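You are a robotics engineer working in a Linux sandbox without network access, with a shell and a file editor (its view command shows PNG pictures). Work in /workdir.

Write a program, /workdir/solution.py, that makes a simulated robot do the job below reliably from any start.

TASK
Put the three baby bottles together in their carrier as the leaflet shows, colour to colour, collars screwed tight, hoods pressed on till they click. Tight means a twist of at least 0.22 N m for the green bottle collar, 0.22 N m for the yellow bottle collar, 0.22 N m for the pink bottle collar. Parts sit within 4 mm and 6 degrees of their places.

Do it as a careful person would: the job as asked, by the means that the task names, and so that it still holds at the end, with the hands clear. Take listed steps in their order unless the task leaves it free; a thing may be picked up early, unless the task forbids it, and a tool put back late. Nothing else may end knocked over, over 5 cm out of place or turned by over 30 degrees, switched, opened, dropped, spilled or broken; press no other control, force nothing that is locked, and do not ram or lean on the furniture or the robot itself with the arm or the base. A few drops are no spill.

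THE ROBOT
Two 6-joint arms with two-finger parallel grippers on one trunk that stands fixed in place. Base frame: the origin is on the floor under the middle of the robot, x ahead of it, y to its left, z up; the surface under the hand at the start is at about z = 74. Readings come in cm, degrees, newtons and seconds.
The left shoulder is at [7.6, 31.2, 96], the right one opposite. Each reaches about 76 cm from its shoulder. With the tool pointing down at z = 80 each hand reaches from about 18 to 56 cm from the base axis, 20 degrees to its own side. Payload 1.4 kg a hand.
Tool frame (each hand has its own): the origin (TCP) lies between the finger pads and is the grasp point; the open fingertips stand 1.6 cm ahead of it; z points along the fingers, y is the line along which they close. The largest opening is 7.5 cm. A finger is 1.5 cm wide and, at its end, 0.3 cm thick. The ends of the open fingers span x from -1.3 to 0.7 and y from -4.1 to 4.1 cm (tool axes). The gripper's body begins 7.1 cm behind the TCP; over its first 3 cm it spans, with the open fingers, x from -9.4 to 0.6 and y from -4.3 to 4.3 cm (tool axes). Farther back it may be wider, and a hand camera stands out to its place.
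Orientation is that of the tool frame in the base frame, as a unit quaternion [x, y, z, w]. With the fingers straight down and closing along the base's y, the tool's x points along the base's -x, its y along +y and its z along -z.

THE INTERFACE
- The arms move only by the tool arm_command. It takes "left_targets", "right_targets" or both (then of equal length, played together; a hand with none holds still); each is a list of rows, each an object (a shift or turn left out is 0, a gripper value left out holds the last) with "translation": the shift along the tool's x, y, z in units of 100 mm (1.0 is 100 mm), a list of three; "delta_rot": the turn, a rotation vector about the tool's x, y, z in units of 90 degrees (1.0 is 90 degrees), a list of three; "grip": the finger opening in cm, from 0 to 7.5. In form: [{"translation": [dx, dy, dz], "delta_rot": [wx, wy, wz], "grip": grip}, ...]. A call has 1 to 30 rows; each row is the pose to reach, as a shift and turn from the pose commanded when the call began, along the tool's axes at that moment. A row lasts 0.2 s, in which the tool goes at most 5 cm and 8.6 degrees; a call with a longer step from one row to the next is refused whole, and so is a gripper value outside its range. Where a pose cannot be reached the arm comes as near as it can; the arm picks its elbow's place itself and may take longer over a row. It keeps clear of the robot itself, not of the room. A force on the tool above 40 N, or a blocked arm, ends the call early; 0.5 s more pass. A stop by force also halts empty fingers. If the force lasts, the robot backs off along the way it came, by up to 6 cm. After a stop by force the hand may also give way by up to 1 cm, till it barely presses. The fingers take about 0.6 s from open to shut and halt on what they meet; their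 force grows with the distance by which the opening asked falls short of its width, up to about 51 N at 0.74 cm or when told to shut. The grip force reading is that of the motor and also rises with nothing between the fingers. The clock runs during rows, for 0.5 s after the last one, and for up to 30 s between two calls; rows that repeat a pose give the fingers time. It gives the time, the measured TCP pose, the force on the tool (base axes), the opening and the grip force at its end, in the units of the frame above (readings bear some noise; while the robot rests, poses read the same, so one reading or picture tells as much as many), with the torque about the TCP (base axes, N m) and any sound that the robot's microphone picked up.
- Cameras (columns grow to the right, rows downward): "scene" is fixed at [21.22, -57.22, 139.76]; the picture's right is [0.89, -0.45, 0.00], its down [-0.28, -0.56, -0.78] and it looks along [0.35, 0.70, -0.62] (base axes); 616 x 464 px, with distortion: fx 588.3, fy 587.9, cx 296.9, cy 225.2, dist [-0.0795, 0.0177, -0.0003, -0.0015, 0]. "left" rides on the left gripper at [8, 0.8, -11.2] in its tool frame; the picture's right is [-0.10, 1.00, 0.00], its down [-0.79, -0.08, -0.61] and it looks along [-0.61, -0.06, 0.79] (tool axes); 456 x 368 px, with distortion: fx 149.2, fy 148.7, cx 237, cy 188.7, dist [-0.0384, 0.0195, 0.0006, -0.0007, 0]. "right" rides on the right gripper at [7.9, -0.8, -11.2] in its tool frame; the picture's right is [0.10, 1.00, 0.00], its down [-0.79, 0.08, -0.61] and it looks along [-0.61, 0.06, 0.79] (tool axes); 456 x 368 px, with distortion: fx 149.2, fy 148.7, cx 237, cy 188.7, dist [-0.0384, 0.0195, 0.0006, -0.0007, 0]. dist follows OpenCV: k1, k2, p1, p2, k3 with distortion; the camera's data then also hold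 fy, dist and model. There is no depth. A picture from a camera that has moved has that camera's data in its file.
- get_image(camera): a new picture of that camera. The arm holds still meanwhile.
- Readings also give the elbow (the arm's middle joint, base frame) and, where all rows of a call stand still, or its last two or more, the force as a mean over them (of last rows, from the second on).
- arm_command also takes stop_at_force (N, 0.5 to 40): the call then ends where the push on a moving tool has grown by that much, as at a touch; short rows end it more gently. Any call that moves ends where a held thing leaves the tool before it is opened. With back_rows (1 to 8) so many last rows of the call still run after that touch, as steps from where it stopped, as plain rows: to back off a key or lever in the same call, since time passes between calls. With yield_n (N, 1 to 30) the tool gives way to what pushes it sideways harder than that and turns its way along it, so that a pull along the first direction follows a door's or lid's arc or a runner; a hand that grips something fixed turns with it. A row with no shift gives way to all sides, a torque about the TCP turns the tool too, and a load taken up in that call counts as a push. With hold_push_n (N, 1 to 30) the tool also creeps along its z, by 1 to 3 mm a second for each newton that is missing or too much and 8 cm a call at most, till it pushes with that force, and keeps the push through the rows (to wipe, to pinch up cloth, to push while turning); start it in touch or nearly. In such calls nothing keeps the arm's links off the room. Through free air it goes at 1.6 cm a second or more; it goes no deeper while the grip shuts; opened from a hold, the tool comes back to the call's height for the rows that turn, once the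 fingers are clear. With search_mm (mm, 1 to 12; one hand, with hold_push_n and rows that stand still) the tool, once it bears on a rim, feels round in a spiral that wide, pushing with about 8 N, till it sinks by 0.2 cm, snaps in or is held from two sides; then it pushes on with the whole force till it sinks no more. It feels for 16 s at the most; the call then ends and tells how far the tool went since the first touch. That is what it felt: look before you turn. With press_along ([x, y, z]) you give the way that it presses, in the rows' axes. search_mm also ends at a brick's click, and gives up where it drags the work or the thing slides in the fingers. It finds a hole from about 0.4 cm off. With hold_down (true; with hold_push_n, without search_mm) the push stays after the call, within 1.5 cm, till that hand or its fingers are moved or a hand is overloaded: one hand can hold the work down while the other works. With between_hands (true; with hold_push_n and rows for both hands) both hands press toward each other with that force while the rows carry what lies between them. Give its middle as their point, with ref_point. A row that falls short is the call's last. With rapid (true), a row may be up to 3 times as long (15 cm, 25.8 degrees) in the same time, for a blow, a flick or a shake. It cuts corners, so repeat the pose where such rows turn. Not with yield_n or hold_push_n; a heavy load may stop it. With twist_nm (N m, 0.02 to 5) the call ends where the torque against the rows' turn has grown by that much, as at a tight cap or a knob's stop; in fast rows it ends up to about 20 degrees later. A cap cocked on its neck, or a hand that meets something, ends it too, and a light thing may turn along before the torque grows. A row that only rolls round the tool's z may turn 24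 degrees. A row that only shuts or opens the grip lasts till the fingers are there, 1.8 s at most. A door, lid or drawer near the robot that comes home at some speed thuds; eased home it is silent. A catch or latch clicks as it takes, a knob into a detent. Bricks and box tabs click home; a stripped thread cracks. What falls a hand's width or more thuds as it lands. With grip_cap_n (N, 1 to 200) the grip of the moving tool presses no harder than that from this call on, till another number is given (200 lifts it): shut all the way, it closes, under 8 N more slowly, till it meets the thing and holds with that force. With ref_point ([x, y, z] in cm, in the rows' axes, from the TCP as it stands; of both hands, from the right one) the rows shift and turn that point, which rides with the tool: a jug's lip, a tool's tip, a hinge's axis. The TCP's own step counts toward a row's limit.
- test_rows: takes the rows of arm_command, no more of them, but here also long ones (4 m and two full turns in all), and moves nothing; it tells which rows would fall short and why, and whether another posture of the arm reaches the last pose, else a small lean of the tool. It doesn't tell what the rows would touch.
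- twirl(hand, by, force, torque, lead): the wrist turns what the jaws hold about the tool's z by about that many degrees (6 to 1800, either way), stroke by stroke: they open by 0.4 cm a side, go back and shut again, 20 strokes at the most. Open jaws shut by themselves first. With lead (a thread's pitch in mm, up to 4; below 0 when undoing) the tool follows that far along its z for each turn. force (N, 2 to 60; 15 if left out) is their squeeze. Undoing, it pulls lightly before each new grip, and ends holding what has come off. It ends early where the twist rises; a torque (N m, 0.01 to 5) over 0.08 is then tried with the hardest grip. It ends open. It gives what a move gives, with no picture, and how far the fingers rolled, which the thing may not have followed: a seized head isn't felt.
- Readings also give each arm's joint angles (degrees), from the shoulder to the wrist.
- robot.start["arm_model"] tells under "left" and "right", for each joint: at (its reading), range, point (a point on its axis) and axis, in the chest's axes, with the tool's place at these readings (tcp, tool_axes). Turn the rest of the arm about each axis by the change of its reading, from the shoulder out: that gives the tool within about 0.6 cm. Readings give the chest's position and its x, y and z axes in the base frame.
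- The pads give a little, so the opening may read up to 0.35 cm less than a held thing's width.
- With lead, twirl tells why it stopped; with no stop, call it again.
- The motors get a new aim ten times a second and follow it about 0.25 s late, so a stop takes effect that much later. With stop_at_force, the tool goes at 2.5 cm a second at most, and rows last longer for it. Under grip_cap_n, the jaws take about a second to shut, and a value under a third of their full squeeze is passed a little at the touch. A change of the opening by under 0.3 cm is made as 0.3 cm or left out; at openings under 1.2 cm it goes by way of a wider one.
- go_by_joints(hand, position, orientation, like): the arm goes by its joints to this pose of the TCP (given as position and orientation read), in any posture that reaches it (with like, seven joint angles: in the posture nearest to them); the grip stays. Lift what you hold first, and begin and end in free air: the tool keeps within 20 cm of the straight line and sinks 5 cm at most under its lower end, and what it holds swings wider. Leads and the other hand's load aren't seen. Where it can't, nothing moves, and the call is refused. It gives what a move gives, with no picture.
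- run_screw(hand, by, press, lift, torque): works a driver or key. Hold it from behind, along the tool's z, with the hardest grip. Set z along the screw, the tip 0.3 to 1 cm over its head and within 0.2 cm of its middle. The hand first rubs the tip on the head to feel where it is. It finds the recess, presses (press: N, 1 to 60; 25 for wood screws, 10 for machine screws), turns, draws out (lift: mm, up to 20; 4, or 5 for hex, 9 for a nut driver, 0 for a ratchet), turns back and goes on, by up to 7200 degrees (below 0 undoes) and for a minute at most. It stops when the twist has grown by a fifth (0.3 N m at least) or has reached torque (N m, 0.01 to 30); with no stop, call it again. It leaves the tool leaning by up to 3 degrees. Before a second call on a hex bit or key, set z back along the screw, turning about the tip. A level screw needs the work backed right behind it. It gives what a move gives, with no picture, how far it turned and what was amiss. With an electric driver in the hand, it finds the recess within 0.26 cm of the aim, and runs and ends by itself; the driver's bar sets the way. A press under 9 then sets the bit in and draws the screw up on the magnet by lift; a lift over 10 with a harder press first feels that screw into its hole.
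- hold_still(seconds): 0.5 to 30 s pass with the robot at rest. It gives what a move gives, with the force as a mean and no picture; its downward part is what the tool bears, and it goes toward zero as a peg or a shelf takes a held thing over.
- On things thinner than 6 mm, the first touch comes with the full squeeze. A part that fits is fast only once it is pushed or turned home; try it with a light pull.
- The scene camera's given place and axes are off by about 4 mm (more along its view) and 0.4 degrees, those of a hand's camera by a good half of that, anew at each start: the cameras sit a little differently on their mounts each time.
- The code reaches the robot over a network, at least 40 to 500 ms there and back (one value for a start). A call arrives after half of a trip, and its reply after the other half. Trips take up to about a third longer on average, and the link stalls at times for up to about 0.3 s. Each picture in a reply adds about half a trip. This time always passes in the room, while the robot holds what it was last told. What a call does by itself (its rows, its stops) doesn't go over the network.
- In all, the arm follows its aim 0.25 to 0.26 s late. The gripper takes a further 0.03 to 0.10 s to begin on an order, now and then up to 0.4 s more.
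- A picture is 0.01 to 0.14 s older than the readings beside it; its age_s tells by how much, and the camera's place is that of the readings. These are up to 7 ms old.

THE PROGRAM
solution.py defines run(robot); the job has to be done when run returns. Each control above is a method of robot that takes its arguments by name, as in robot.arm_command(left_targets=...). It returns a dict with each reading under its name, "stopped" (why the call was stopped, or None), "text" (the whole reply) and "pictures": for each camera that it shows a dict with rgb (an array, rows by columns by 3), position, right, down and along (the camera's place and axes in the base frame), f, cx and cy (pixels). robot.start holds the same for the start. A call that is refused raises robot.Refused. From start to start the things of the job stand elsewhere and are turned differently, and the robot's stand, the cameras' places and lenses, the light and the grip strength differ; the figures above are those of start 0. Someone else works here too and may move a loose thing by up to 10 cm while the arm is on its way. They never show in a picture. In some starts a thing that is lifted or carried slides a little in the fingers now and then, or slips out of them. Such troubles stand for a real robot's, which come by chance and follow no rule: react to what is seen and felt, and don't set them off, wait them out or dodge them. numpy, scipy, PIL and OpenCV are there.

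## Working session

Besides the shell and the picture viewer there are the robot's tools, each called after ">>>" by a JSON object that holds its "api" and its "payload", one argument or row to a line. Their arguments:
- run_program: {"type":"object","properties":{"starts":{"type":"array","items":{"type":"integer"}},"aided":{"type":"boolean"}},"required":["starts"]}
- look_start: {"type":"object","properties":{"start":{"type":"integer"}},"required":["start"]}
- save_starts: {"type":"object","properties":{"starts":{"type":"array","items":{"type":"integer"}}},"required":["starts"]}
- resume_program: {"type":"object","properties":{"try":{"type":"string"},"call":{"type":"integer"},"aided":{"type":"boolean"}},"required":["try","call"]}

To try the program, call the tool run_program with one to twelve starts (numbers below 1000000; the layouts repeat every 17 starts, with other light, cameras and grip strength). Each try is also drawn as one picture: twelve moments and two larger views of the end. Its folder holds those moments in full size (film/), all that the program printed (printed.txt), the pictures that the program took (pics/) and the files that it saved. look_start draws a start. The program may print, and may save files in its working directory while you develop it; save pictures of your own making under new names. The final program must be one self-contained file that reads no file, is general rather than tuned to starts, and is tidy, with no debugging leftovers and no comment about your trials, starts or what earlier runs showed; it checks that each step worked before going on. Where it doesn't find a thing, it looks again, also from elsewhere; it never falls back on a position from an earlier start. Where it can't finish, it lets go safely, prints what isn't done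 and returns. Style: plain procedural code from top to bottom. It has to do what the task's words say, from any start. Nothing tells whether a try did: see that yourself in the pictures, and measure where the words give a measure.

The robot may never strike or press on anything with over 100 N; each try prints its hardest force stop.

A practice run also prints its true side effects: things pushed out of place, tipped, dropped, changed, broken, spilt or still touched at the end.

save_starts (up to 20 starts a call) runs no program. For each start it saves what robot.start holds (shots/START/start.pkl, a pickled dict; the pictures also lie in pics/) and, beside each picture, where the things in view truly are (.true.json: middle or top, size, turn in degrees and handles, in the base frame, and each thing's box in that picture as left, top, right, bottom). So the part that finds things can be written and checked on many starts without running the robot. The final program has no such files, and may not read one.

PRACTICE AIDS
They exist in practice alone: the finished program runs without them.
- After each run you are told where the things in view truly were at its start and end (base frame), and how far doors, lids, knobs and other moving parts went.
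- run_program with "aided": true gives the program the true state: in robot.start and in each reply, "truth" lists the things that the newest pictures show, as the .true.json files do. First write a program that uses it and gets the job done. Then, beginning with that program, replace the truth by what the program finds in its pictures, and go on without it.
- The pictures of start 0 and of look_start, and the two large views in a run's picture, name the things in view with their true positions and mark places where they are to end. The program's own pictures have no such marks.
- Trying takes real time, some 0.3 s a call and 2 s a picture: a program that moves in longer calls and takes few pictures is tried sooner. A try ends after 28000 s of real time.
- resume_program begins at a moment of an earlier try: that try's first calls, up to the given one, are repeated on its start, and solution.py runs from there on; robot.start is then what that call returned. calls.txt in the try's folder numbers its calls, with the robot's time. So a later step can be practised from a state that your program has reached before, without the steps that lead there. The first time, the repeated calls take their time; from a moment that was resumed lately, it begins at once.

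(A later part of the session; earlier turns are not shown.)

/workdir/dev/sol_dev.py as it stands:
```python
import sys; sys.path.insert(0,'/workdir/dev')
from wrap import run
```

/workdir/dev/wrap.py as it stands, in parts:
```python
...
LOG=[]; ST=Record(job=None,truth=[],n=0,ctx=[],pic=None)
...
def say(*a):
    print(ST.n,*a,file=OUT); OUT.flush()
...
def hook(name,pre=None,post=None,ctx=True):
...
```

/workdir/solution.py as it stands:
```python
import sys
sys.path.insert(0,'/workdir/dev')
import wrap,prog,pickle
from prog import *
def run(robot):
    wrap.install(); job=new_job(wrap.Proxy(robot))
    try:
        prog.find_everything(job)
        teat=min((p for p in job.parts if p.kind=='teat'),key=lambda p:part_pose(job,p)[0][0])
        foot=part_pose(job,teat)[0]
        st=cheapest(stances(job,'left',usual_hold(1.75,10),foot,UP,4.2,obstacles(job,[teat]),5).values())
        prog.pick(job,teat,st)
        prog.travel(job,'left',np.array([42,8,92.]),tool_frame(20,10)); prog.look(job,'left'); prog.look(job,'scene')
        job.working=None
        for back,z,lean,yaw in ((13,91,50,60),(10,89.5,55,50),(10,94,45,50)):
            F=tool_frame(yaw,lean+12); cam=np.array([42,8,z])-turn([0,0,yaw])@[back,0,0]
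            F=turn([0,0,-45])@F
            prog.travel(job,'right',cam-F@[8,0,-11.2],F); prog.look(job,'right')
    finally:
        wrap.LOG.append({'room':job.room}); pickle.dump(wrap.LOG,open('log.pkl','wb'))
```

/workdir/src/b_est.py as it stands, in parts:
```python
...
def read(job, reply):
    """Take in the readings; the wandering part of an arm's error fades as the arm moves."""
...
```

```bash
cd /workdir; cat src/e_move.py src/f_look.py src/g_plan.py
```

```text
# ---------------------------------------------------------------- moving

def pace(hand, start, end, stride):
    """Even steps from one set of joint angles to another, none longer than `stride` or twice as many degrees."""
    poses = [forward(hand, q)[:2] for q in np.linspace(start, end, 7)]
    longest = max(max(np.linalg.norm(p - p0), np.degrees(np.linalg.norm(cv2.Rodrigues(f0.T @ f)[0])) / 2)
                  for (p0, f0), (p, f) in zip(poses, poses[1:]))
    return list(np.linspace(start, end, 1 + max(1, int(np.ceil(6 * longest / stride))))[1:])


def command(job, hand, aims, opening=None, stride=3.3, rest=4, **options):
    """Send the arm through these joint aims and let it come to rest. A stop or a shortfall raises RuntimeError."""
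    arm = job.arms[hand]
    steps = [q for start, end in zip([arm.aim] + aims, aims) for q in pace(hand, start, end, stride)] + aims[-1:] * rest
    for first in range(0, len(steps), 30):
        position, frame = forward(hand, arm.aim)[:2]
        rows = []
        for arm.aim in steps[first:first + 30]:
            next_position, next_frame = forward(hand, arm.aim)[:2]
            rows.append({'translation': (frame.T @ (next_position - position) / 10).tolist(),
                         'delta_rot': (Rotation.from_matrix(frame.T @ next_frame).as_rotvec(degrees=True) / 90).tolist()})
            if opening is not None:
                rows[-1]['grip'] = float(np.clip(opening, 0, OPEN))
        job.reply = job.robot.arm_command(**{hand + '_targets': rows}, **options)
        read(job, job.reply)
        job.snapped |= 'snap' in str(job.reply.get('heard'))
        if job.reply['stopped'] or 'out of reach' in job.reply['text']:
            arm.aim, arm.lead = arm.q.copy(), np.zeros(6)
            raise RuntimeError(f'the {hand} arm was stopped: {job.reply["stopped"] or "out of reach"}')


def move_joints(job, hand, goal, **options):
    """Move through free air, aiming ahead by as much as the soft joints have lately fallen short."""
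    arm = job.arms[hand]
    command(job, hand, [goal + arm.lead], **options)
    arm.lead = np.clip(arm.lead + .6 * (goal - arm.q), -5, 5)


def nudge(job, hand, position, frame, stride=.5, **options):
    move_joints(job, hand, joints_for(job, hand, position, frame), stride=stride, **options)


def settle(job, hand, position, frame, tolerance, point=PAD):
    """Nudge the tool till the given point of it is about where this pose would have it."""
    for tries in range(6):
        now_position, now_frame = tool_pose(job, hand)
        miss = position + frame @ point - now_position - now_frame @ point
        if np.linalg.norm(miss * [1, 1, .6]) < tolerance + .02 * tries and np.abs(frame - now_frame).max() < .03:
            return
        nudge(job, hand, position, frame)


def lower(job, hand, position, frame, heights):
    """Go down through these heights over a pose till something holds the tool up. Returns the height reached."""
    arm = job.arms[hand]
    for height in heights:
        lead = arm.lead
        nudge(job, hand, position + height * UP, frame)
        reached = tool_pose(job, hand)[0][2] - position[2]
        if reached > height + .33:
            arm.lead = lead
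            break
    return reached


def press(job, hand, poses, force, **options):
    """While in touch: go through these poses, but for their height, pushing straight down with this force."""
    height, aims = tool_pose(job, hand)[0][2], []
    for position, frame in poses:
        q = joints_for(job, hand, np.r_[position[:2], height], frame)
        read_position, _, places, axes = forward(hand, q)
        aims.append(q + job.arms[hand].lead + COMPLIANCE * (np.cross(axes, read_position - places) @ (-force * UP)) / 100)
    command(job, hand, aims, **{'stride': .5, 'rest': 1, **options})


def relax(job, hand):
    """Stop pushing."""
    command(job, hand, [job.arms[hand].q + job.arms[hand].lead], stride=.5, rest=0)


def set_fingers(job, hand, opening, force=None):
    command(job, hand, [job.arms[hand].aim], opening, rest=1, **({'grip_cap_n': force} if force else {}))


def held_by(job, hand):
    return next((part for part in job.parts if part.hand == hand), None)


def route(job, hand, goal, points, cylinders):
    """Joint angles to pass through on the way to the goal: at most one lifted pose near each end."""
    def gap(q):
        if joint_slack(q) < 0 or own_clearance(hand, q) < .2:
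            return -9
        position, frame = tool_pose(job, hand, q)
        lowest = (position + points @ frame.T)[:, 2].min()
        return min(clearance(job, points, cylinders, position, frame), lowest - TABLE, 3 * own_clearance(hand, q))

    def lifted(q):
        position, frame = forward(hand, q)[:2]
        outward = unit((position - [6, 30 * SIDE[hand], 0]) * [1, 1, 0])
        others = [inverse(hand, position + up * UP + out * outward, frame) for up in (3, 6, 10, 14, 18, 22) for out in (0, -5, 5, -10, 10)]
        return [q] + [other for other in others if joint_slack(other) > 3 and own_clearance(hand, other) > 1]

    def length(a, b):
        return np.linalg.norm((a - b) * [.8, .8, .7, .3, .2, .1])

    def leg(a, b):
        key = a.tobytes() + b.tobytes()
        if key not in legs:
            legs[key] = 4
            for q in pace(hand, a, b, 2):
                legs[key] = min(legs[key], gap(q) + max([0] + [lack - .08 * length(q, end) for end, lack in lacks]))
                if legs[key] < .5:
                    break
        return legs[key]

    start, legs = job.arms[hand].q, {}
    lacks = [(end, min(2.6 - gap(end), 5)) for end in (start, goal)]
    ends = lifted(goal)
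    ways = sorted(((a, b) for a in lifted(start) for b in ends), key=lambda way: length(start, way[0]) + length(*way) + length(way[1], goal))
    best, best_gap = None, .5
    for a, b in ways:
        if leg(start, a) > best_gap and leg(b, goal) > best_gap and leg(a, b) > best_gap:
            best, best_gap = (a, b), min(leg(start, a), leg(b, goal), leg(a, b))
            if best_gap > 2.2:
                break
    if best is None:
        raise RuntimeError(f'the {hand} hand has no clear way')
    return [q for q in best if q is not start and q is not goal] + [goal]


def travel(job, hand, position, frame, opening=None):
    """Go round everything to a pose in free air; the other arm gets out of the way first."""
    other = 'left' if hand == 'right' else 'right'
    if job.working == other:
        park(job, other)
    job.working, arm, load = hand, job.arms[hand], held_by(job, hand)
    points = hand_points(job, max(arm.opening, opening or 0), load)
    for q in route(job, hand, joints_for(job, hand, position, frame), points, obstacles(job)):
        move_joints(job, hand, q, opening=opening)
        if np.linalg.norm(forward(hand, q)[0] - forward(hand, arm.q)[0]) > .8:
            move_joints(job, hand, q)
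    if load:
        shake(job, load, SLIDE)


def view_pose(hand, x, y, z, yaw, lean):
    return np.array([x, SIDE[hand] * y, z], float), tool_frame(SIDE[hand] * yaw, lean)


def park(job, hand):
    travel(job, hand, *view_pose(hand, *PARKED))
    job.working = None


# ---------------------------------------------------------------- keeping watch

PARKED = (24, 44, 99, 25, 5)
# Poses (x, y to the hand's own side, z, yaw, lean) from which a hand's camera overlooks the table.
VIEWS = [(36, 34, 100, 5, 22), (41, 10, 100, -15, 20), (29, 12, 100, -25, 0)]
# Spreads (shift along the part's axes, tilt) of what may happen to a part between two pictures.
DRIFT = np.array([.01, .01, 0, 0, 0])
NUDGED = np.array([.7, .7, 0, 0, 0])
SLIDE = np.array([.02, .01, .12, .2, 1.2])
LET_GO = np.array([.2, .2, .3, 6, 6])
JOLTED = np.array([.08, .08, 0, 0, 0])


def shake(job, part, spread):
    """Allow for the part having shifted, and tilted about the place where it is gripped."""
    effect = np.eye(5)
    effect[0, 4], effect[1, 3] = np.radians(GRIP[part.kind].height) * np.array([-1, 1]) * (part.hand is not None)
    job.cov[np.ix_(part.slots[:5], part.slots[:5])] += effect @ np.diag(np.square(spread)) @ effect.T


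def look(job, camera):
    """Take a picture and correct the estimate by it. A part that is not where it was
    expected is sought close by, and then farther off."""
    picture = take_picture(job, camera)
    for part in job.parts:
        shake(job, part, SLIDE / 3 if part.hand else DRIFT)
    before = job.mean.copy(), job.cov.copy()
    track(job, picture)
    for part in [part for part in job.parts if part.known and part.shown > .4 and part.fit < .45]:
        for far in (False, True):
            kept = job.mean, job.cov, [dict(vars(p)) for p in job.parts]
            found = find(job, [part], [picture], .62, part_pose(job, part)[0]) if far and not part.hand else []
            if far and not found:
                break
            fit, (job.mean, job.cov) = part.fit, (before[0].copy(), before[1].copy())
            if far:
                put_at(job, part, found[0][1], UP, STANDING * [.2, .2, 1, 1, 1, 1])
            else:
                shake(job, part, 6 * SLIDE if part.hand else NUDGED if part.level else 2 * LET_GO)
            widened = job.mean.copy(), job.cov.copy()
            track(job, picture)
            if part.fit > max(.5, fit + .25):
                before = widened
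                break
            job.mean, job.cov = kept[:2]
            for p, fields in zip(job.parts, kept[2]):
                vars(p).update(fields)
    picture.eye, picture.axes, _ = camera_pose(job, picture)
    return picture


def survey(job, wanted):
    """Look the table over with all cameras and find the wanted parts afresh. Returns the pictures."""
    pictures = []

    def record(camera):
        picture = look(job, camera)
        anchors = find(job, [part for part in wanted if not part.known], [picture], .75) if not job.posts else []
        for part, foot in anchors:
            put_at(job, part, foot, UP, STANDING)
        if anchors:
            track(job, picture, 4)
        pictures.append((job.reply, picture))

    for hand in SIDE:
        park(job, hand)
    record('scene')
    for hand in SIDE:
        for view in [PARKED] + VIEWS:
            travel(job, hand, *view_pose(hand, *view))
            record(hand)
    found = find(job, wanted, [picture for _, picture in pictures], .35)
    for part in wanted:
        part.known = False
    for part, foot in found:
        put_at(job, part, foot, UP, STANDING * [.2, .2, 1, 1, 1, 1])
    for reply, picture in pictures:
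        read(job, reply)
        track(job, picture)
    return [picture for _, picture in pictures]


# ---------------------------------------------------------------- choosing grips

# How each kind is gripped: the height on it, its width there, the force and how far to lift it out.
GRIP = {'ring': Record(height=0),
        'bottle': Record(height=10.4, width=3.5, force=15, lift=5),
        'vent': Record(height=8.85, width=3.45, force=12, lift=6),
        'teat': Record(height=1.75, width=2.2, force=3, lift=5),
        'collar': Record(height=1.25, width=4.6, force=15, lift=5),
        'hood': Record(height=1.5, width=4.45, force=15, lift=5.5)}
# How each kind is seated: its foot's height over the bottle's; then, over that seat, the heights at which
# it is lined up first and last, those it is lowered through, and the one that it has to get below.
SEAT = {'bottle': Record(height=0, hover=6.5, last=3.7, steps=(2.9, 2.3, 1.7, .4, -.15), home=1, tolerance=.08),
        'vent': Record(height=2.7, hover=10.5, last=3, steps=(1.6, .5), home=1.2, tolerance=.2),
        'teat': Record(height=11.3, hover=3.5, last=1.1, steps=(.5, -.05), home=.7, tolerance=.06),
        'collar': Record(height=10.6, hover=7, last=2.4, steps=(1.6, 1, .4, -.2), home=.5, tolerance=.08),
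        'hood': Record(height=12.3, hover=5.5, last=1.6, steps=(.9, .3, -.25), home=.5, tolerance=.08)}
# Shifts (along the hand and across it) that are tried in turn when a part catches on its way in.
FEELS = [(0, 0), (.2, 0), (-.2, 0), (0, .2), (0, -.2), (.35, 0), (-.35, 0)]
COLLAR_TRAVEL, COLLAR_TURN = .5, 600
FINGER_ROOM = 2.0
YAW_STEP = 15
LEANS = range(-30, 51, 5)


def usual_hold(height, lean):
    """Foot and axis, in the tool frame, of a part that is gripped at this height and lean."""
    axis = tool_frame(0, lean)[2]
    return PAD - (height + .25 * min(1, abs(lean) / 30)) * axis, axis


def actual_hold(job, part):
    foot, axes = own_pose(job, part)
    return foot, axes[:, 2]


def pose_for(hold, foot, axis, yaw):
    """The tool pose that has a part, held so, at this foot and axis."""
    frame = frame_about(axis) @ turn(yaw * UP) @ frame_about(hold[1]).T
    return foot - frame @ hold[0], frame


def stances(job, hand, hold, foot, axis, opening, cylinders, rise, aslant=False):
    """All yaws about a part at which the hand can be there and `rise` above, each with a cost.
    With `aslant`, the hand may also come in along its fingers."""
    points, found = hand_points(job, opening), {}
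    for yaw in range(0, 360, YAW_STEP):
        position, frame = pose_for(hold, foot, axis, yaw)
        if joint_slack(inverse(hand, position, frame)) < -4:
            continue
        for way in [UP, -frame[:, 2]][:1 + aslant]:
            path = [position + height * way for height in (0, rise / 3, rise)]
            joints = [joints_for(job, hand, place, frame) for place in path]
            slack, own = min(map(joint_slack, joints)), min(own_clearance(hand, q) for q in joints)
            if slack < 3 or own < .6:
                continue
            gap = min(clearance(job, points, cylinders, place, frame) for place in path)
            if gap > .2:
                cost = (abs(joints[0][5]) / 120 + abs(joints[0][4] - 90) / 50 + 1.5 * ramp(slack, 12, 3) ** 2
                        + 2 * ramp(own, 2.5, .6) ** 2 + 3 * ramp(gap, 1.8, .2) ** 2 + .5 * (way is not UP))
                if yaw not in found or cost < found[yaw].cost:
                    found[yaw] = Record(hand=hand, hold=hold, yaw=yaw, way=way, cost=cost)
    return found


def cheapest(options):
    return min(options, key=lambda option: option.cost, default=None)


def lean_cost(lean):
    return ((lean - 8) / 22) ** 2


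def seat_pose(job, kind, target, above=0):
    """Where a part's foot and axis belong on its ring or bottle."""
    foot, axes = part_pose(job, target)
    return foot + (SEAT[kind].height + POCKET_FLOOR * (target.kind == 'ring') + above) * axes[:, 2], axes[:, 2]


def finished_bottles(job):
    """Upright cylinders round the bottles as they will stand in the end."""
    return np.array([(*part_pose(job, target)[0][:2], radius, TABLE + top)
                     for target in job.targets.values() for radius, top in ((2.7, 9.5), (2.3, 15), (1, 16.5))])


def free_spots(job, part):
    """Bare places amid the parts where one can be set down, the roomiest and most central first."""
    spots = np.stack(np.meshgrid(np.arange(26, 60, 2), np.arange(-24, 34, 2)), -1).reshape(-1, 2)
    spots = spots[(spots @ job.spread[:, :2].T + job.spread[:, 2]).max(1) < 0]
    cylinders = obstacles(job, [part])
    room = (np.linalg.norm(spots[:, None] - cylinders[:, :2], axis=-1) - cylinders[:, 2]).min(1)
    room = np.minimum(room, job.room[tuple((spots - ROOM_CORNER[:2]).astype(int).T)][:, 0])
    chosen = []
    for index in np.argsort(np.linalg.norm(spots - [38, 0], axis=1) / 6 - np.minimum(room, 7)):
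        if room[index] > 3.6 and all(np.linalg.norm(spots[index] - spot[:2]) > 5 for spot in chosen):
            chosen.append(np.r_[spots[index], TABLE])
    return chosen[:10]


def grips(job, part, foot, axis, cylinders, rise, kinds=None, aslant=False):
    """The best stance about a part at this pose for each kind of grip (hand and lean) that has one."""
    grip, found = GRIP[part.kind], {}
    for hand, lean in kinds or [(hand, lean) for hand in SIDE for lean in LEANS]:
        stance = cheapest(stances(job, hand, usual_hold(grip.height, lean), foot, axis, grip.width + FINGER_ROOM,
                                  cylinders, rise, aslant).values())
        if stance:
            stance.cost += lean_cost(lean) / 2
            found[hand, lean] = stance
    return found


def ways_to_take(job, part, cylinders):
    foot, axes = part_pose(job, part)
    return grips(job, part, foot, axes[:, 2], cylinders, GRIP[part.kind].lift, aslant=part.kind != 'vent')


def plan_grip(job, part, target, aside=False):
    """The best grip on a part, and the spot at which to set it down again if that grip can't seat it
    or if it is only to be moved aside."""
    around, lift = obstacles(job, [part, part.over]), GRIP[part.kind].lift
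    takes = ways_to_take(job, part, around)
    puts = grips(job, part, *seat_pose(job, part.kind, target), obstacles(job, [part, target]), SEAT[part.kind].hover)
    plans = [Record(cost=takes[kind].cost + puts[kind].cost, stance=takes[kind], spot=None) for kind in takes if kind in puts and not aside]
    if takes and puts and part.kind != 'vent' and not any(plan.cost < 5 for plan in plans):
        later = around if part.kind == 'bottle' else np.vstack([around, finished_bottles(job)])
        for spot in free_spots(job, part):
            legs = [[Record(cost=ends[kind].cost + there.cost, stance=ends[kind]) for kind, there in
                     grips(job, part, spot, UP, cylinders, lift, sorted(ends, key=lambda kind: ends[kind].cost)[:6]).items()]
                    for ends, cylinders in ((takes, around), (puts, later))]
            if all(legs):
                first, second = map(cheapest, legs)
                plans.append(Record(cost=first.cost + second.cost + 3 + 3 * part.relays, stance=first.stance, spot=spot))
    if not plans:
        raise RuntimeError(f'no hand can take {name(part)} to its place')
    return cheapest(plans).stance, cheapest(plans).spot


def will_be_blocked(job, part):
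    """Whether a part would be hard to get at once the bottles stand in the carrier."""
    gone = [other for other in job.parts if other.kind in STEPS[:STEPS.index(part.kind) + 1]]
    ways = ways_to_take(job, part, np.vstack([obstacles(job, gone), finished_bottles(job)]))
    return not any(way.cost < 4 for way in ways.values())


def plan_stroke(job, bottle):
    """The stance at which to grip a collar for screwing, with the angle it can be turned from there."""
    foot, axis = seat_pose(job, 'collar', bottle)
    cylinders, strokes = obstacles(job, [bottle]), []
    for hand in SIDE:
        for lean in LEANS:
            found = stances(job, hand, usual_hold(GRIP['collar'].height, lean), foot, axis, GRIP['collar'].width + 1.6, cylinders, 4)
            for yaw, first in found.items():
                costs = [first.cost]
                while len(costs) < 9 and (yaw - YAW_STEP * len(costs)) % 360 in found:
                    costs.append(found[(yaw - YAW_STEP * len(costs)) % 360].cost)
                    span = YAW_STEP * (len(costs) - 1)
                    strokes.append(Record(**{**vars(first), 'span': span, 'cost': max(costs) + lean_cost(lean) + 300 / span}))
    if not strokes:
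        raise RuntimeError(f'no hand can turn the {bottle.colour} collar')
    return cheapest(strokes)
```

```bash
cd /workdir; cat src/h_task.py; cat dev/wrap.py; cat dev/plan_test.py
```

```text
# ---------------------------------------------------------------- handling parts

def name(part):
    return f'the {part.colour} {part.kind}'


def confirm(job, hand, part, place):
    """Look, and make sure that the part shows and is still about at this place."""
    look(job, hand)
    if part.fit < .35 and part.shown > .25:
        part.doubted = True
        raise RuntimeError(f'{name(part)} is not to be seen where it was')
    if np.linalg.norm(part_pose(job, part)[0] - place) > 1.5:
        raise RuntimeError(f'{name(part)} has moved')


def confirm_held(job, part):
    hand = part.hand
    if job.arms[hand].opening < GRIP[part.kind].width - .9:
        raise RuntimeError(f'{name(part)} is not in the fingers')


def take_hold(job, part, hand):
    """Take in that the fingers have shut on a part and centred it between them."""
    height = GRIP[part.kind].height
    hand_over(job, part, hand)
    shake(job, part, [.04, .3, .04, 2, 1])
    loosen(job, part.slots[5:], [.15 if part.kind == 'teat' else .015])
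    foot, axes = own_pose(job, part)
    rows = np.zeros((2, len(job.mean)))
    rows[0, part.slots[[1, 3]]], rows[1, part.slots[3]] = (1, -np.radians(height)), -1
    pin(job, rows, [-(foot + height * axes[:, 2])[1], -np.degrees(axes[1, 2])], [.03, .7])
    part.over = None


def release(job, part, target):
    """Take in that a part has been let go, on its seat or on the table."""
    if target:
        restate(job, part, None, *seat_pose(job, part.kind, target), part_twists(job, target))
    else:
        hand_over(job, part, None)
    shake(job, part, LET_GO)
    part.level, part.over = False, target


def stand_level(job, part, height):
    """Take in that a part stands upright at this height."""
    foot, axes = part_pose(job, part)
    twists = part_twists(job, part)
    rows = np.vstack([twists[2] + np.cross(twists[3:].T, foot)[:, 2], np.degrees(twists[3:5])])
    pin(job, rows, np.r_[height - foot[2], np.degrees(np.cross(axes[:, 2], UP)[:2])], STANDING[2:5])
    part.rest, part.level, part.over = height, True, None


def merge(job, part, target):
    """From now on a seated part counts as one with its bottle."""
    if part.kind == 'bottle':
        stand_level(job, part, TABLE + POCKET_FLOOR)
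        part.pieces['ring'] = part.colour, -POCKET_FLOOR
        job.targets[part.colour], spent = part, target
    else:
        target.pieces[part.kind], spent = (part.colour, SEAT[part.kind].height), part
    job.parts = [other for other in job.parts if other is not spent]


def sink_collar(job, bottle, turned):
    bottle.pieces['collar'] = bottle.colour, SEAT['collar'].height - COLLAR_TRAVEL * ramp(turned, 0, COLLAR_TURN)
    shake(job, bottle, JOLTED)


def pick(job, part, stance):
    """Take a part and lift it out."""
    hand, grip, place = stance.hand, GRIP[part.kind], part_pose(job, part)[0]

    def pose(height):
        foot, axes = part_pose(job, part)
        position, frame = pose_for(stance.hold, foot, axes[:, 2], stance.yaw)
        return position + height * stance.way, frame

    travel(job, hand, *pose(grip.lift), opening=grip.width + FINGER_ROOM)
    confirm(job, hand, part, place)
    settle(job, hand, *pose(grip.lift), .6)
    for height in (.6 * grip.lift, .5):
        nudge(job, hand, *pose(height), stop_at_force=20)
    confirm(job, hand, part, place)
    settle(job, hand, *pose(0), .13)
    position, frame = tool_pose(job, hand)
    set_fingers(job, hand, 0, grip.force)
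    if abs(job.arms[hand].opening - grip.width) > .7:
        set_fingers(job, hand, grip.width + FINGER_ROOM)
        raise RuntimeError(f'the fingers missed {name(part)}')
    take_hold(job, part, hand)
    withdraw(job, hand, position, frame, (grip.lift - 1) * stance.way)
    look(job, hand)
    confirm_held(job, part)


def withdraw(job, hand, position, frame, way):
    """Rise a little from a pose, and go on along this way."""
    move_joints(job, hand, joints_for(job, hand, position + UP, frame), stride=.4, rest=2)
    move_joints(job, hand, joints_for(job, hand, position + UP + way, frame), stride=.8)


def let_go(job, part, target):
    """Open the fingers, rise clear and look at how the part has come to rest."""
    hand = part.hand
    relax(job, hand)
    position, frame = tool_pose(job, hand)
    release(job, part, target)
    set_fingers(job, hand, GRIP[part.kind].width + 1.6)
    withdraw(job, hand, position, frame, 3.5 * UP)
    look(job, hand)


def set_down(job, part, spot):
    """Stand the held part on the table."""
    hand, grip = part.hand, GRIP[part.kind]
    stance = cheapest(stances(job, hand, actual_hold(job, part), spot, UP, grip.width + 1.6, obstacles(job), 3).values())
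    if not stance:
        raise RuntimeError(f'there is no room to set {name(part)} down')
    travel(job, hand, *pose_for(actual_hold(job, part), spot + 3 * UP, UP, stance.yaw))
    look(job, hand)
    confirm_held(job, part)
    nudge(job, hand, *pose_for(actual_hold(job, part), spot + 1.5 * UP, UP, stance.yaw))
    lower(job, hand, *pose_for(actual_hold(job, part), spot, UP, stance.yaw), (.7, .2, -.2))
    part.relays += 1
    let_go(job, part, None)
    if angle_between(part_pose(job, part)[1][:, 2], UP) < 12:
        stand_level(job, part, TABLE)


def insert(job, part, target):
    """Line the held part up over its seat by sight, lower it, feeling about if it catches, and let it go."""
    hand, seat, place = part.hand, SEAT[part.kind], part_pose(job, target)[0]
    stance = cheapest(stances(job, hand, actual_hold(job, part), *seat_pose(job, part.kind, target),
                              GRIP[part.kind].width + 1.6, obstacles(job, [target]), seat.hover).values())
    if not stance:
        part.spot = free_spots(job, part)[0]
        raise RuntimeError(f'{name(part)} can not be seated as it is held')

    def pose(above, shift=(0, 0)):
        position, frame = pose_for(actual_hold(job, part), *seat_pose(job, part.kind, target, above), stance.yaw)
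        return position + np.cross(frame[:, 1], UP) * shift[0] + frame[:, 1] * shift[1], frame

    travel(job, hand, *pose(seat.hover))
    confirm(job, hand, target, place)
    confirm_held(job, part)
    settle(job, hand, *pose(seat.hover), .35, actual_hold(job, part)[0])
    look(job, 'scene')
    nudge(job, hand, *pose(seat.last + .3), stop_at_force=20)
    for shift in FEELS:
        confirm(job, hand, target, place)
        confirm_held(job, part)
        settle(job, hand, *pose(seat.last, shift), seat.tolerance, actual_hold(job, part)[0])
        reached = lower(job, hand, *pose(0, shift), seat.steps)
        shake(job, target, JOLTED)
        if reached < seat.home:
            break
        shake(job, part, 2 * SLIDE)
        nudge(job, hand, *pose(seat.last))
    else:
        raise RuntimeError(f'{name(part)} catches on the way in')
    if part.kind == 'collar':
        press(job, hand, [tool_pose(job, hand)], 12)
    let_go(job, part, target)
    look(job, 'scene')
    foot, axis = seat_pose(job, part.kind, target)
    own_foot, own_axes = part_pose(job, part)
    miss = own_foot - foot
    if np.hypot(*miss[:2]) > .4 or abs(miss[2]) > .5 or angle_between(own_axes[:, 2], axis) > 5:
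        raise RuntimeError(f'{name(part)} does not sit right')
    merge(job, part, target)


def screw(job, bottle):
    """Turn a collar in strokes till it is tight, pressing so that the bottle can't spin."""
    stroke, place = plan_stroke(job, bottle), part_pose(job, bottle)[0]
    hand, arm, width = stroke.hand, job.arms[stroke.hand], GRIP['collar'].width
    turned, twists, tight = 0, [], False

    def pose(angle, above=0):
        foot, axes = part_pose(job, bottle)
        return pose_for(stroke.hold, foot + (bottle.pieces['collar'][1] + above) * axes[:, 2], axes[:, 2], stroke.yaw - angle)

    def sweep(start, end):
        return [pose(angle) for angle in np.linspace(start, end, 2 + int(abs(end - start) / 7.6))[1:]]

    travel(job, hand, *pose(0, 4), opening=width + 1.6)
    confirm(job, hand, bottle, place)
    settle(job, hand, *pose(0, 4), .4)
    for above in (2, .3):
        nudge(job, hand, *pose(0, above), stop_at_force=20)
    while not tight and turned < 2.5 * COLLAR_TURN:
        confirm(job, hand, bottle, place)
        settle(job, hand, *pose(0), .12)
        set_fingers(job, hand, 0, 40)
        if abs(arm.opening - width) > .5:
            break
        press(job, hand, [pose(0)], SCREW_PUSH)
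        angle, lead = 0, arm.lead
        while angle < stroke.span and not tight:
            start, angle = angle, min(stroke.span, angle + 30)
            press(job, hand, sweep(start, angle), SCREW_PUSH, stride=4)
            twists.append(arm.torque[2])
            tight = twists[-1] - np.median(twists[:6]) > TIGHT_TWIST
        turned += angle
        relax(job, hand)
        set_fingers(job, hand, width + 1.6)
        sink_collar(job, bottle, COLLAR_TURN if tight else turned)
        if not tight:
            command(job, hand, [joints_for(job, hand, *back) + lead for back in sweep(angle, 0)], stride=4)
    set_fingers(job, hand, width + 1.6)
    withdraw(job, hand, *tool_pose(job, hand), 3 * UP)
    if not tight:
        raise RuntimeError(f'the {bottle.colour} collar does not get tight')


def press_hood(job, bottle):
    """Press on the top of a hood with the shut fingers till it clicks."""
    top, place = PROFILE['hood'][-1, 1], part_pose(job, bottle)[0]
    options = []
    for hand in SIDE:
        for lean in LEANS:
            for option in stances(job, hand, usual_hold(top + .8, lean), *seat_pose(job, 'hood', bottle), 0, obstacles(job, [bottle]), 3).values():
                option.cost += 2 * lean_cost(lean)
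                options.append(option)
    stance = cheapest(options)
    if not stance:
        raise RuntimeError(f'no hand can press the {bottle.colour} hood')
    hand = stance.hand

    def pose(above):
        return pose_for(stance.hold, *seat_pose(job, 'hood', bottle, above), stance.yaw)

    travel(job, hand, *pose(3))
    confirm(job, hand, bottle, place)
    set_fingers(job, hand, 0, 20)
    settle(job, hand, *pose(1), .15)
    job.snapped = False
    lower(job, hand, *pose(0), (.3, -.2, -.7, -1.2))
    for force in range(12, 40, 5):
        if not job.snapped:
            press(job, hand, [pose(0)], force, rest=2)
    relax(job, hand)
    withdraw(job, hand, *tool_pose(job, hand), 2 * UP)
    shake(job, bottle, JOLTED)
    if not job.snapped:
        raise RuntimeError(f'the {bottle.colour} hood did not click')


def recover(job):
    """After trouble: note what has slipped out of a hand, and seek whatever is in doubt."""
    for hand in SIDE:
        load = held_by(job, hand)
        if load and job.arms[hand].opening < GRIP[load.kind].width - .9:
            hand_over(job, load, None)
            load.doubted, load.known, load.rest = True, False, TABLE
            set_fingers(job, hand, OPEN)
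    doubted = [part for part in job.parts if part.doubted]
    if doubted:
        survey(job, doubted)
        for part in doubted:
            part.doubted = not part.known


def retry(job, action, *arguments):
    """Carry an action out, trying again after trouble. Returns whether it worked."""
    for _ in range(6):
        try:
            recover(job)
            action(job, *arguments)
            return True
        except RuntimeError as trouble:
            print('Trouble:', trouble)
    return False


def fit_part(job, part, target):
    """Bring a part to its seat, by way of the table if one grip won't do."""
    while not part.hand or part.spot is not None:
        if not part.hand:
            stance, part.spot = plan_grip(job, part, target)
            pick(job, part, stance)
        if part.spot is not None:
            set_down(job, part, part.spot)
    insert(job, part, target)


def move_aside(job, part):
    if not part.hand:
        stance, part.spot = plan_grip(job, part, next(iter(job.targets.values())), aside=True)
        pick(job, part, stance)
    set_down(job, part, part.spot)


# ---------------------------------------------------------------- the job

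def new_job(robot):
    job = Record(robot=robot, reply=robot.start, mean=np.zeros(0), cov=np.zeros((0, 0)), arms={}, cameras={}, parts=[],
                 posts=[], room=np.full(ROOM_SIZE, 99.), working=None, snapped=False)
    job.cameras['scene'] = add_unknowns(job, SCENE_CAMERA_SPREAD)
    for hand in SIDE:
        job.cameras[hand] = add_unknowns(job, HAND_CAMERA_SPREAD)
        job.arms[hand] = Record(slots=add_unknowns(job, ARM_SPREAD), q=np.zeros(6), lead=np.zeros(6))
    for kind in ('ring',) + STEPS:
        for colour in {'vent': ['blue'] * 3, 'teat': ['white'] * 3}.get(kind, COLOURS):
            job.parts.append(Record(kind=kind, colour=colour, pieces={kind: (colour, 0)}, slots=add_unknowns(job, STANDING),
                                    rest=TABLE + STAND_FLOOR * (kind == 'vent'), known=False, level=True, doubted=False,
                                    hand=None, over=None, spot=None, relays=0, shown=0, fit=0))
    read(job, robot.start)
    for arm in job.arms.values():
        arm.aim = arm.q.copy()
    return job


def find_everything(job):
    """Survey the table, and note what else stands on it."""
    map_room(job, survey(job, job.parts))
    feet = {id(part): part_pose(job, part)[0] for part in job.parts if part.known}
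    job.spread = ConvexHull([foot[:2] for foot in feet.values()]).equations
    job.posts = [(*feet[id(part)][:2], radius, TABLE + top) for part in job.parts if part.kind == 'vent' and part.known
                 for radius, top in ((4.5, 1), (1, 5.5))]
    rings = sorted((part for part in job.parts if part.kind == 'ring'), key=lambda ring: -feet[id(ring)][0])
    job.targets = {ring.colour: ring for ring in rings}


def complete(job, kind, colour):
    """Carry out one step of the leaflet on one bottle. Returns whether it worked."""
    target = job.targets[colour]
    if kind == 'bottle':
        for part in job.parts:
            if part.kind in STEPS[2:] and not part.relays and will_be_blocked(job, part):
                retry(job, move_aside, part)
    choices = [part for part in job.parts if part.kind == kind and (part.colour == colour or part.colour not in COLOURS)]
    part = min(choices, key=lambda p: part_pose(job, p)[0][0])
    finish = {'collar': screw, 'hood': press_hood}.get(kind)
    return retry(job, fit_part, part, target) and (not finish or retry(job, finish, target))


def run(robot):
    job = new_job(robot)
    find_everything(job)
    for kind in STEPS:
        for colour in job.targets:
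            if not complete(job, kind, colour):
                print(f'Not done: the {kind} of the {colour} bottle, and all that comes after it.')
                return
    park(job, job.working)
    print('All three bottles are put together.')
"""development wrapper: logs every call, and traces the program's functions"""
import sys,time,pickle,copy,traceback,os; sys.path.insert(0,'/workdir/dev')
import numpy as np, prog
from prog import Record
import vis1
np.set_printoptions(precision=2,suppress=True,linewidth=220)
LOG=[]; ST=Record(job=None,truth=[],n=0,ctx=[],pic=None)
OUT=open('trace.txt','w')
def say(*a):
    print(ST.n,*a,file=OUT); OUT.flush()
class Proxy:
    def __init__(s,r): s.r=r; s.start=r.start; s.Refused=r.Refused
    def __getattr__(s,name):
        def f(**k):
            rep=getattr(s.r,name)(**k); ST.n+=1
            if rep.get('truth') is not None and name=='get_image': ST.truth=rep['truth']
            e={a:b for a,b in rep.items() if a!='pictures'}; e['call']=(name,k,ST.n); e['ctx']=list(ST.ctx)
            if ST.job is not None: e['aim']={h:a.aim.copy() for h,a in ST.job.arms.items()}
            e['pictures']={c:{a:b for a,b in p.items() if a!='rgb'} for c,p in rep['pictures'].items()}
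            LOG.append(e)
            if rep.get('heard'): say('HEARD',rep['heard'])
            if name=='arm_command':
                h='left' if 'left_targets' in k else 'right'
                if rep['stopped'] or 'reach' in rep['text']: say('TEXT',[x for x in rep['text'].split('\n') if not x.startswith(('time_s','left_','right_','chest'))])
            return rep
        return f
def snap(job):
    r=job.robot; job.robot=None; room=job.room; job.room=None
    try: return pickle.dumps(job)
    finally: job.robot=r; job.room=room
def tobj(kind,col,foot):
    T=[t for t in ST.truth if t['name'].split()[-1].replace('tube','vent')==kind and (kind in('vent','teat') or t['name'].startswith(col))]
    if kind=='ring':
        T=[o for o in vis1.truth_objs(ST.truth) if o['kind']=='ring' and o['col']==col]
        return (T[0]['base'],0) if T else None
    if not T: return None
    t=min(T,key=lambda t:np.linalg.norm(np.array(t['centre'])-foot)); return np.array(t['centre']),t['tilt']
HALF={'ring':0,'bottle':5.6,'vent':4.5,'teat':2.075,'collar':1.3,'hood':2.0}
def centre(job,p):
    f,a=prog.part_pose(job,p); return f+HALF[p.kind]*a[:,2],prog.angle_between(a[:,2],prog.UP)
def hook(name,pre=None,post=None,ctx=True):
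    f=getattr(prog,name)
    def g(job,*a,**k):
        ST.job=job
        if pre: pre(job,*a,**k)
        if ctx: ST.ctx.append(name)
        try: r=f(job,*a,**k)
        except RuntimeError as e:
            if name in('fit_part','screw','press_hood','recover'): say('TROUBLE',e)
            raise
        finally:
            if ctx: ST.ctx.pop()
        if post: post(r,job,*a,**k)
        return r
    setattr(prog,name,g)
ST.focus=[]
def pre_look(job,cam): LOG.append({'snap':snap(job),'cam':cam,'n':ST.n+1})
def post_look(pic,job,cam):
    LOG.append({'after':snap(job),'cam':cam,'n':ST.n,'pose':(pic.eye,pic.axes)})
    out=[];E=[]
    for p in ST.focus:
        if not p.known: continue
        c,tl=centre(job,p); t=tobj(p.kind,p.colour,c)
        out.append(f'{p.kind}{"*" if p.hand else ""} {p.shown:.1f}/{p.fit:.2f} tilt {tl:.1f}'+(f'/{t[1]} e{c-t[0]}' if t else '')); E.append(c-t[0] if t else None)
    if len(E)==2 and all(e is not None for e in E): out.append(f'REL {E[0]-E[1]}')
    if len(ST.focus)==2 and 'insert' in ST.ctx and ST.focus[0].kind in prog.SEAT: out.append(f'off {prog.part_pose(job,ST.focus[0])[0]-prog.seat_pose(job,ST.focus[0].kind,ST.focus[1])[0]}')
    st=[f'{p.kind[0]}{p.colour[0]}:{p.fit:.1f}' for p in job.parts if p.known and p.shown>.4 and p.fit<.45]
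    say('  look',cam,' | '.join(out),*(['stray']+st if st else []))
def focus(*p): ST.focus=list(p)
def lean_of(hold): return round(float(np.degrees(np.arctan2(-hold[1][0],-hold[1][2]))))
def install():
    hook('look',pre_look,post_look,False)
    hook('fit_part',lambda j,p,t:say('FIT',p.colour,p.kind,'->',t.colour,'t',j.reply['time_s'],'cpu',round(time.process_time())))
    hook('plan_grip',None,lambda r,j,p,t:say(' plan',r[0].hand,'lean',lean_of(r[0].hold),'yaw',r[0].yaw,'way',r[0].way,'cost',round(r[0].cost,1),'at',prog.part_pose(j,p)[0],'spot',r[1]))
    hook('pick',lambda j,p,s:focus(p),lambda r,j,p,s:say(' picked',j.arms[s.hand].opening))
    hook('insert',lambda j,p,t:(focus(p,t),say(' insert')))
    hook('set_down',lambda j,p,s:(focus(p),say(' set_down')))
    hook('screw',lambda j,b:(focus(b),say('SCREW',b.colour)))
    hook('plan_stroke',None,lambda r,j,b:say(' stroke',r.hand,'lean',lean_of(r.hold),'yaw',r.yaw,'span',r.span,'cost',round(r.cost,1)))
    hook('press_hood',lambda j,b:(focus(b),say('PRESS',b.colour)))
    def pre_complete(job,kind,colour):
        say('STEP',kind,colour); room=job.room; LOG.append({'step':snap(job),'n':ST.n,'what':(kind,colour)})
    hook('complete',pre_complete,None,False)
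    hook('recover'); hook('travel'); hook('let_go')
    hook('survey',lambda j,w:focus(),lambda r,j,w:say('SURVEY',[(p.kind[0]+p.colour[0],round(float(getattr(p,'score',0)),2)) for p in w]))
    hook('settle'); hook('lower',None,lambda r,j,h,*a:say('  lower left',round(r,2),'F',j.arms[h].force))
    def post_cmd(r,job,h,*a,**k):
        LOG[-1]['tool']=prog.tool_pose(job,h); LOG[-1]['q']=job.arms[h].q.copy(); LOG[-1]['hand']=h
        if ST.ctx[-1:]==['screw']: say('   F',job.arms[h].force,'T',job.arms[h].torque,'op',job.arms[h].opening,'p',prog.tool_pose(job,h)[0])
    hook('command',None,post_cmd,False)
def run(robot):
    install()
    try: prog.run(Proxy(robot))
    except Exception: say(traceback.format_exc()); print(traceback.format_exc()[-900:])
    finally:
        say('END cpu',round(time.process_time())); LOG.append({'room':ST.job.room}); pickle.dump(LOG,open('log.pkl','wb'))

def resume(robot,run_dir,n):
    import glob
    install(); L=pickle.load(open(glob.glob(f'/workdir/runs/{run_dir}*')[0]+'/log.pkl','rb'))
    l=[l for l in L if 'step' in l and l['n']==n][0]; job=pickle.loads(l['step']); job.room=L[-1]['room']; job.robot=Proxy(robot); ST.n=n; ST.job=job
    todo=[(k,c) for k in prog.STEPS for c in job.targets]
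    try:
        for k,c in todo[todo.index(l['what']):]:
            if not prog.complete(job,k,c): print('not done',k,c); break
        else: prog.park(job,job.working); print('all done')
    except Exception: say(traceback.format_exc()); print(traceback.format_exc()[-900:])
    finally:
        say('END cpu',round(time.process_time())); LOG.append({'room':ST.job.room}); pickle.dump(LOG,open('log.pkl','wb'))
import sys,json,time; sys.path.insert(0,'/workdir/dev')
from ana import *
import wrap
def make(start):
    S=pickle.load(open(f'/workdir/shots/{start}/start.pkl','rb')); job=new_job(Record(start=S)); T={}
    for f in glob.glob(f'/workdir/shots/{start}/pics/*.true.json'):
        J=json.load(open(f)); J=J if isinstance(J,list) else J['things']
        for t in J: T[t['name'],tuple(t['centre'])]=t
    O=vis1.truth_objs(list(T.values()))
    for p in job.parts:
        o=next((o for o in O if o['kind']==p.kind and (p.kind in('vent','teat') or o['col']==p.colour) and not o.get('used')),None)
        if o is None: print('missing',p.kind,p.colour); continue
        o['used']=1; put_at(job,p,np.r_[o['base'][:2],p.rest],UP,STANDING)
    job.parts=[p for p in job.parts if p.known]
    L=[t for t in T.values() if 'leaflet' in t['name']]
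    if L:
        c=np.array(L[0]['centre']); n=turn([0,0,L[0]['yaw']+90])[:,0]; n=n*np.sign(n[0]); cells=np.dstack([*np.indices(ROOM_SIZE[:2]),np.zeros(ROOM_SIZE[:2])])+ROOM_CORNER
        d=(cells-c)[...,:2]@n[:2]+5.5; side=abs((cells-c)@np.cross(UP,n))<22
        job.room=ndimage.distance_transform_edt(np.arange(ROOM_SIZE[2])>=(np.clip(2.4*d,0,28)*side)[...,None])-.5
    prog.survey=lambda j,w:[]; prog.map_room=lambda j,p:None; find_everything(job); return job,bool(L)
def test(start):
    job,L=make(start); out=[]
    def relay(part,st,spot):
        put_at(job,part,spot,UP,STANDING); part.relays+=1; out.append(f'[{part.kind[0]}{part.colour[0]} {st.hand[0]}{wrap.lean_of(st.hold)}>{spot[0]:.0f},{spot[1]:.0f}]')
    for kind in STEPS:
        for colour in list(job.targets):
            target=job.targets[colour]
            if kind=='bottle':
                for p in job.parts:
                    if p.kind in STEPS[1:] and not p.relays and will_be_blocked(job,p):
                        try: st,spot=plan_grip(job,p,target,True); out.append('aside'); relay(p,st,spot)
                        except RuntimeError: out.append(f'!!BLOCKED {p.kind}{part_pose(job,p)[0][:2]}')
            ch=[p for p in job.parts if p.kind==kind and (p.colour==colour or p.colour not in COLOURS)]
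            if not ch: continue
            part=min(ch,key=lambda p:part_pose(job,p)[0][0])
            try:
                for i in range(3):
                    st,spot=plan_grip(job,part,target)
                    if spot is None: break
                    relay(part,st,spot)
                out.append(f'{kind[0]}{st.hand[0]}{wrap.lean_of(st.hold)}'+(f'({st.cost:.0f})' if st.cost>2.5 else ''))
            except RuntimeError: out.append(f'!!FAIL {kind}{part_pose(job,part)[0][:2]}')
            put_at(job,part,*seat_pose(job,kind,target),STANDING); merge(job,part,target)
            if kind=='collar':
                try: s=plan_stroke(job,target); out.append(f'S{s.hand[0]}{wrap.lean_of(s.hold)}/{s.span}')
                except RuntimeError: out.append('!!NOSTROKE')
    print(start,'L' if L else '-',' '.join(out),flush=True)
if __name__=='__main__':
    for s in sys.argv[1:]: test(int(s))
```

```bash
cd /workdir; cat dev/ana.py dev/prof2.py mk.sh; cat /tmp/p1.txt /tmp/p2.txt | cut -c1-260 | grep -E '^(6|7|8|15|16) '; df -h /workdir | tail -1; du -sh runs; ls runs | tail -8
```

```text
import sys,pickle,glob,os; sys.path.insert(0,'/workdir/dev')
from prog import *
import prog, vis0, vis1
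np.set_printoptions(precision=2,suppress=True,linewidth=220)
def load(run):
    d=glob.glob(f'/workdir/runs/{run}*')[0]; L=pickle.load(open(d+'/log.pkl','rb'))
    return Record(dir=d,L=L,calls={l['call'][2]:l for l in L if 'call' in l},snap={l['n']:l for l in L if 'snap' in l},after={l['n']:l for l in L if 'after' in l},room=L[-1].get('room'),
                  files=sorted(glob.glob(d+'/pics/*.png')))
def reply(R,n):
    l=dict(R.calls[n]); cam=l['call'][1]['camera']
    order=[k for k in sorted(R.calls) if R.calls[k]['call'][0]=='get_image']
    fs=[f for f in R.files if not os.path.basename(f).startswith('000_')]; f=fs[order.index(n)]; assert cam in f,(f,cam)
    l['pictures']={cam:dict(l['pictures'][cam],rgb=cv2.imread(f)[...,::-1].copy())}; return l
def job_at(R,n,which='snap'):
    job=pickle.loads((R.snap if which=='snap' else R.after)[n][which]); job.room=R.room; l=reply(R,n); job.robot=Record(get_image=lambda camera:l); return job,l
def crop(pic,S,centre,half,s,dots=True):
    u,v=project(pic,np.array(centre)); u0,v0=int(u)-half,int(v)-half
    M=np.array([[s,0,-(u0-.5)*s-.5],[0,s,-(v0-.5)*s-.5]],float)
    im=cv2.warpAffine(pic.image.astype(np.uint8),M,(int(2*half*s),)*2,flags=cv2.INTER_CUBIC)
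    if dots:
      for x in S:
        for p,c,o in zip(project(pic,x.points),x.clarity,x.offset):
            q=M@np.r_[p,1]; cv2.circle(im,(int(round(q[0])),int(round(q[1]))),1,(255,255,255) if c>.5 and abs(o)<.5 else (0,0,255) if c<=.5 else (255,0,0) if o>0 else (0,255,255),-1)
    return im
def sightings(job,pic,reach=3):
    pic.eye,pic.axes,ct=camera_pose(job,pic); parts=[p for p in job.parts if p.known]; P=pieces_of(job,parts)
    return [s for s in (measure_piece(job,pic,P,p,part_twists(job,p.part)-ct,reach) for p in P if p.kind!='ring' or len(p.part.pieces)==1) if s]
def view(run,ns,size=480,cols=4,half=None,dz=0,out='view/a.png',dots=True):
    R=load(run); ims=[]
    for n in ns:
        job,l=job_at(R,n,'after'); pic=take_picture(job,l['call'][1]['camera']); S=sightings(job,pic)
        c=tool_pose(job,job.working or 'left')[0]+[0,0,dz]; h=half or 60
        im=crop(pic,S,c,h,size/2/h,dots); cv2.putText(im,str(n),(5,20),0,.7,(255,255,255),2); ims.append(im)
    vis0.sheet(ims,cols,out)
if __name__=='__main__':
    a=sys.argv; view(a[1],[int(x) for x in a[4:]],half=int(a[2]),dz=float(a[3]))
"""fit the profiles to logged pictures with truth"""
import sys; sys.path.insert(0,'/workdir/dev')
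from ana import *
import wrap
HALF=wrap.HALF
def cases(run,every=1):
    R=load(run)
    for n in sorted(R.after)[::every]:
        job,l=job_at(R,n,'after'); wrap.ST.truth=l['truth']; cam=l['call'][1]['camera']
        E=[]
        for p in job.parts:
            if not p.known: continue
            f,a=part_pose(job,p); t=wrap.tobj(p.kind,p.colour,f+HALF[p.kind]*a[:,2])
            if t is not None and not p.hand and t[1]==0 and np.linalg.norm(t[0]-f-HALF[p.kind]*UP)<2: E.append((p,t[0]-HALF[p.kind]*UP,f))
        if len(E)<5: continue
        shift=np.median([t-f for p,t,f in E],0)
        for h in SIDE: job.mean[job.arms[h].slots[16:19]]+=shift
        pic=take_picture(job,cam)
        if cam=='scene': job.mean[pic.slots[:3]]+=shift@pic.given[1]
        job.cov*=0; loosen(job,pic.slots,[.4]*3+[1]*3+[.3])
        for p in job.parts:
            if not p.hand: p.skip=True
        for p,t,f in E:
            z=min([74,74.7,74.8,77.4,86.0,85.3,84.8,87,86.9],key=lambda z:abs(z-t[2])); put_at(job,p,np.r_[t[:2],z],UP,[.035,.035,.01,.05,.05,0]); p.skip=False
        job.parts=[p for p in job.parts if not getattr(p,'skip',False)]
        yield job,pic,n
def fit(runs,iters=2):
    keys=[(k,i,c) for k in PROFILE for i in range(1,len(PROFILE[k])-1) for c in (0,1)]+[(k,'b',0) for k in BORE]; ix={k:i for i,k in enumerate(keys)}
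    for it in range(iters):
        H=np.zeros((len(keys),)*2); g=np.zeros(len(keys)); st={}
        for run in runs:
            for job,pic,n in cases(run):
                track(job,pic,4); job.cov*=0; loosen(job,pic.slots,[.4]*3+[1]*3+[.15]); job.mean[pic.slots[6]]*=0
                for p in job.parts: loosen(job,p.slots[:2],[.03,.03])
                S=[s for s in sightings(job,pic,2) if not s.piece.part.hand]
                if not S: continue
                rows=[];y=[];w=[]
                for s in S:
                    k=s.piece.kind; P=PROFILE[k]; loc=s.points-s.piece.foot; z=loc@s.piece.axis; rad=loc-np.outer(z,s.piece.axis); r=np.linalg.norm(rad,axis=1)
                    nr=(s.normals*unit(rad)).sum(1)*s.scale; nz=s.normals@s.piece.axis*s.scale; A=np.zeros((len(r),len(keys)))
                    for m in range(len(r)):
                        if s.inner[m]:
                            A[m,ix[k,'b',0]]=nr[m]; A[m,ix[k,len(P)-2 if z[m]>P[-1,1]-.1 else 1,1]]=nz[m]; continue
                        d=np.diff(P[1:-1],axis=0); t=np.clip((((r[m],z[m])-P[1:-2])*d).sum(1)/(d*d).sum(1),0,1); i=np.linalg.norm(P[1:-2]+t[:,None]*d-(r[m],z[m]),axis=1).argmin()
                        for jj,ww in((i+1,1-t[i]),(i+2,t[i])): A[m,ix[k,jj,0]]+=ww*nr[m]; A[m,ix[k,jj,1]]+=ww*nz[m]
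                    rows.append(np.c_[A,s.rows]); y.append(s.offset); w.append(s.clarity/(1+(s.offset/.6)**2)/.25/max(1,len(r)/30))
                    if s.clarity.sum()>5: st.setdefault((k,s.piece.colour,'near' if s.scale.mean()>7 else 'far'),[]).append((np.average(s.offset,weights=s.clarity+1e-6),np.average(abs(s.offset),weights=s.clarity+1e-6),s.clarity.mean()))
                A=np.vstack(rows); y=np.concatenate(y); w=np.concatenate(w); K=len(keys); used=np.flatnonzero(np.diag(job.cov)>0)
                B=A[:,K:][:,used]; A=A[:,:K]; N=np.linalg.inv(B.T@(B*w[:,None])+np.diag(1/np.diag(job.cov)[used])); AB=A.T@(B*w[:,None])
                H+=A.T@(A*w[:,None])-AB@N@AB.T; g+=A.T@(w*y)-AB@N@(B.T@(w*y))
        H/=10; g/=10
        pri=np.array([1e6 if (c==1 and (PROFILE[k][i,1]==0)) else 1/.08**2 for k,i,c in keys]); d=np.linalg.solve(H+np.diag(pri),g)
        for (k,i,c),x in zip(keys,d):
            if i=='b': BORE[k]+=x
            else: PROFILE[k][i,c]+=x
        for k,P in PROFILE.items():
            P[1:-1,1]=np.maximum.accumulate(P[1:-1,1]+1e-3*np.arange(len(P)-2)*0); P[0,1]=P[1,1]; P[-1,1]=P[-2,1]
        print('iter',it,{k:round(v,2) for k,v in BORE.items()})
    for k,P in PROFILE.items(): print(k,[tuple(x) for x in P.round(2).tolist()])
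    for k in sorted(st): a=np.array(st[k]); print(k,len(a),'bias %.2f sd %.2f abs %.2f clar %.2f'%(a[:,0].mean(),a[:,0].std(),a[:,1].mean(),a[:,2].mean()))
if __name__=='__main__': fit(sys.argv[1:])
cd /workdir; cat src/*.py > dev/prog.py
/dev/vda        252G  2.4G   79G   3% /
879M	runs
029_start3
029_start7
029_start9
030_start7
031_start7
032_start7
033_start7
034_start7
```

```bash
cd /workdir; python - <<'E'
s=open('dev/wrap.py').read()
s=s.replace("""def install():
    hook('look',pre_look,post_look,False)
""","""ST.depth=0
def oplog(name):
    f=getattr(prog,name)
    def g(job,*a):
        if ST.depth==0: LOG.append({'op':name,'n':ST.n,'args':[('part',int(x.slots[0])) if isinstance(x,Record) else None if name=='read' else copy.deepcopy(x) for x in a],'ctx':list(ST.ctx),'focus':[int(p.slots[0]) for p in ST.focus]})
        ST.depth+=1
        try: return f(job,*a)
        finally: ST.depth-=1
    setattr(prog,name,g)
def install():
    for o in ('read','look','shake','take_hold','release','stand_level','merge','sink_collar','put_at','hand_over'): oplog(o)
    hook('look',pre_look,post_look,False)
""")
s=s.replace("lambda r,j,p,t:say(' plan'","lambda r,j,p,t,**k:say(' plan'")
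s=s.replace("say('  lower left',round(r,2),'F',j.arms[h].force)","say('  lower reached',round(r,2),'F',j.arms[h].force)")
s=s.replace("hook('recover');","hook('move_aside',lambda j,p:say('ASIDE',p.colour,p.kind)); hook('recover');")
s=s.replace("if name in('fit_part','screw','press_hood','recover')","if name in('fit_part','screw','press_hood','recover','move_aside')")
s=s.replace("if ST.ctx[-1:]==['screw']: say(","if ST.ctx[-1:] in(['screw'],['press_hood']): say(")
open('dev/wrap.py','w').write(s)
E
sh mk.sh; cp dev/sol_dev.py solution.py; cat /tmp/p1.txt /tmp/p2.txt | cut -c1-300 | grep -E '^(6|7|8|15|16) '; ps aux | grep plan_test | head -3
```

```text
agent     4542  0.0  0.0   4320  2640 ?        S    02:59   0:00 grep plan_test
```

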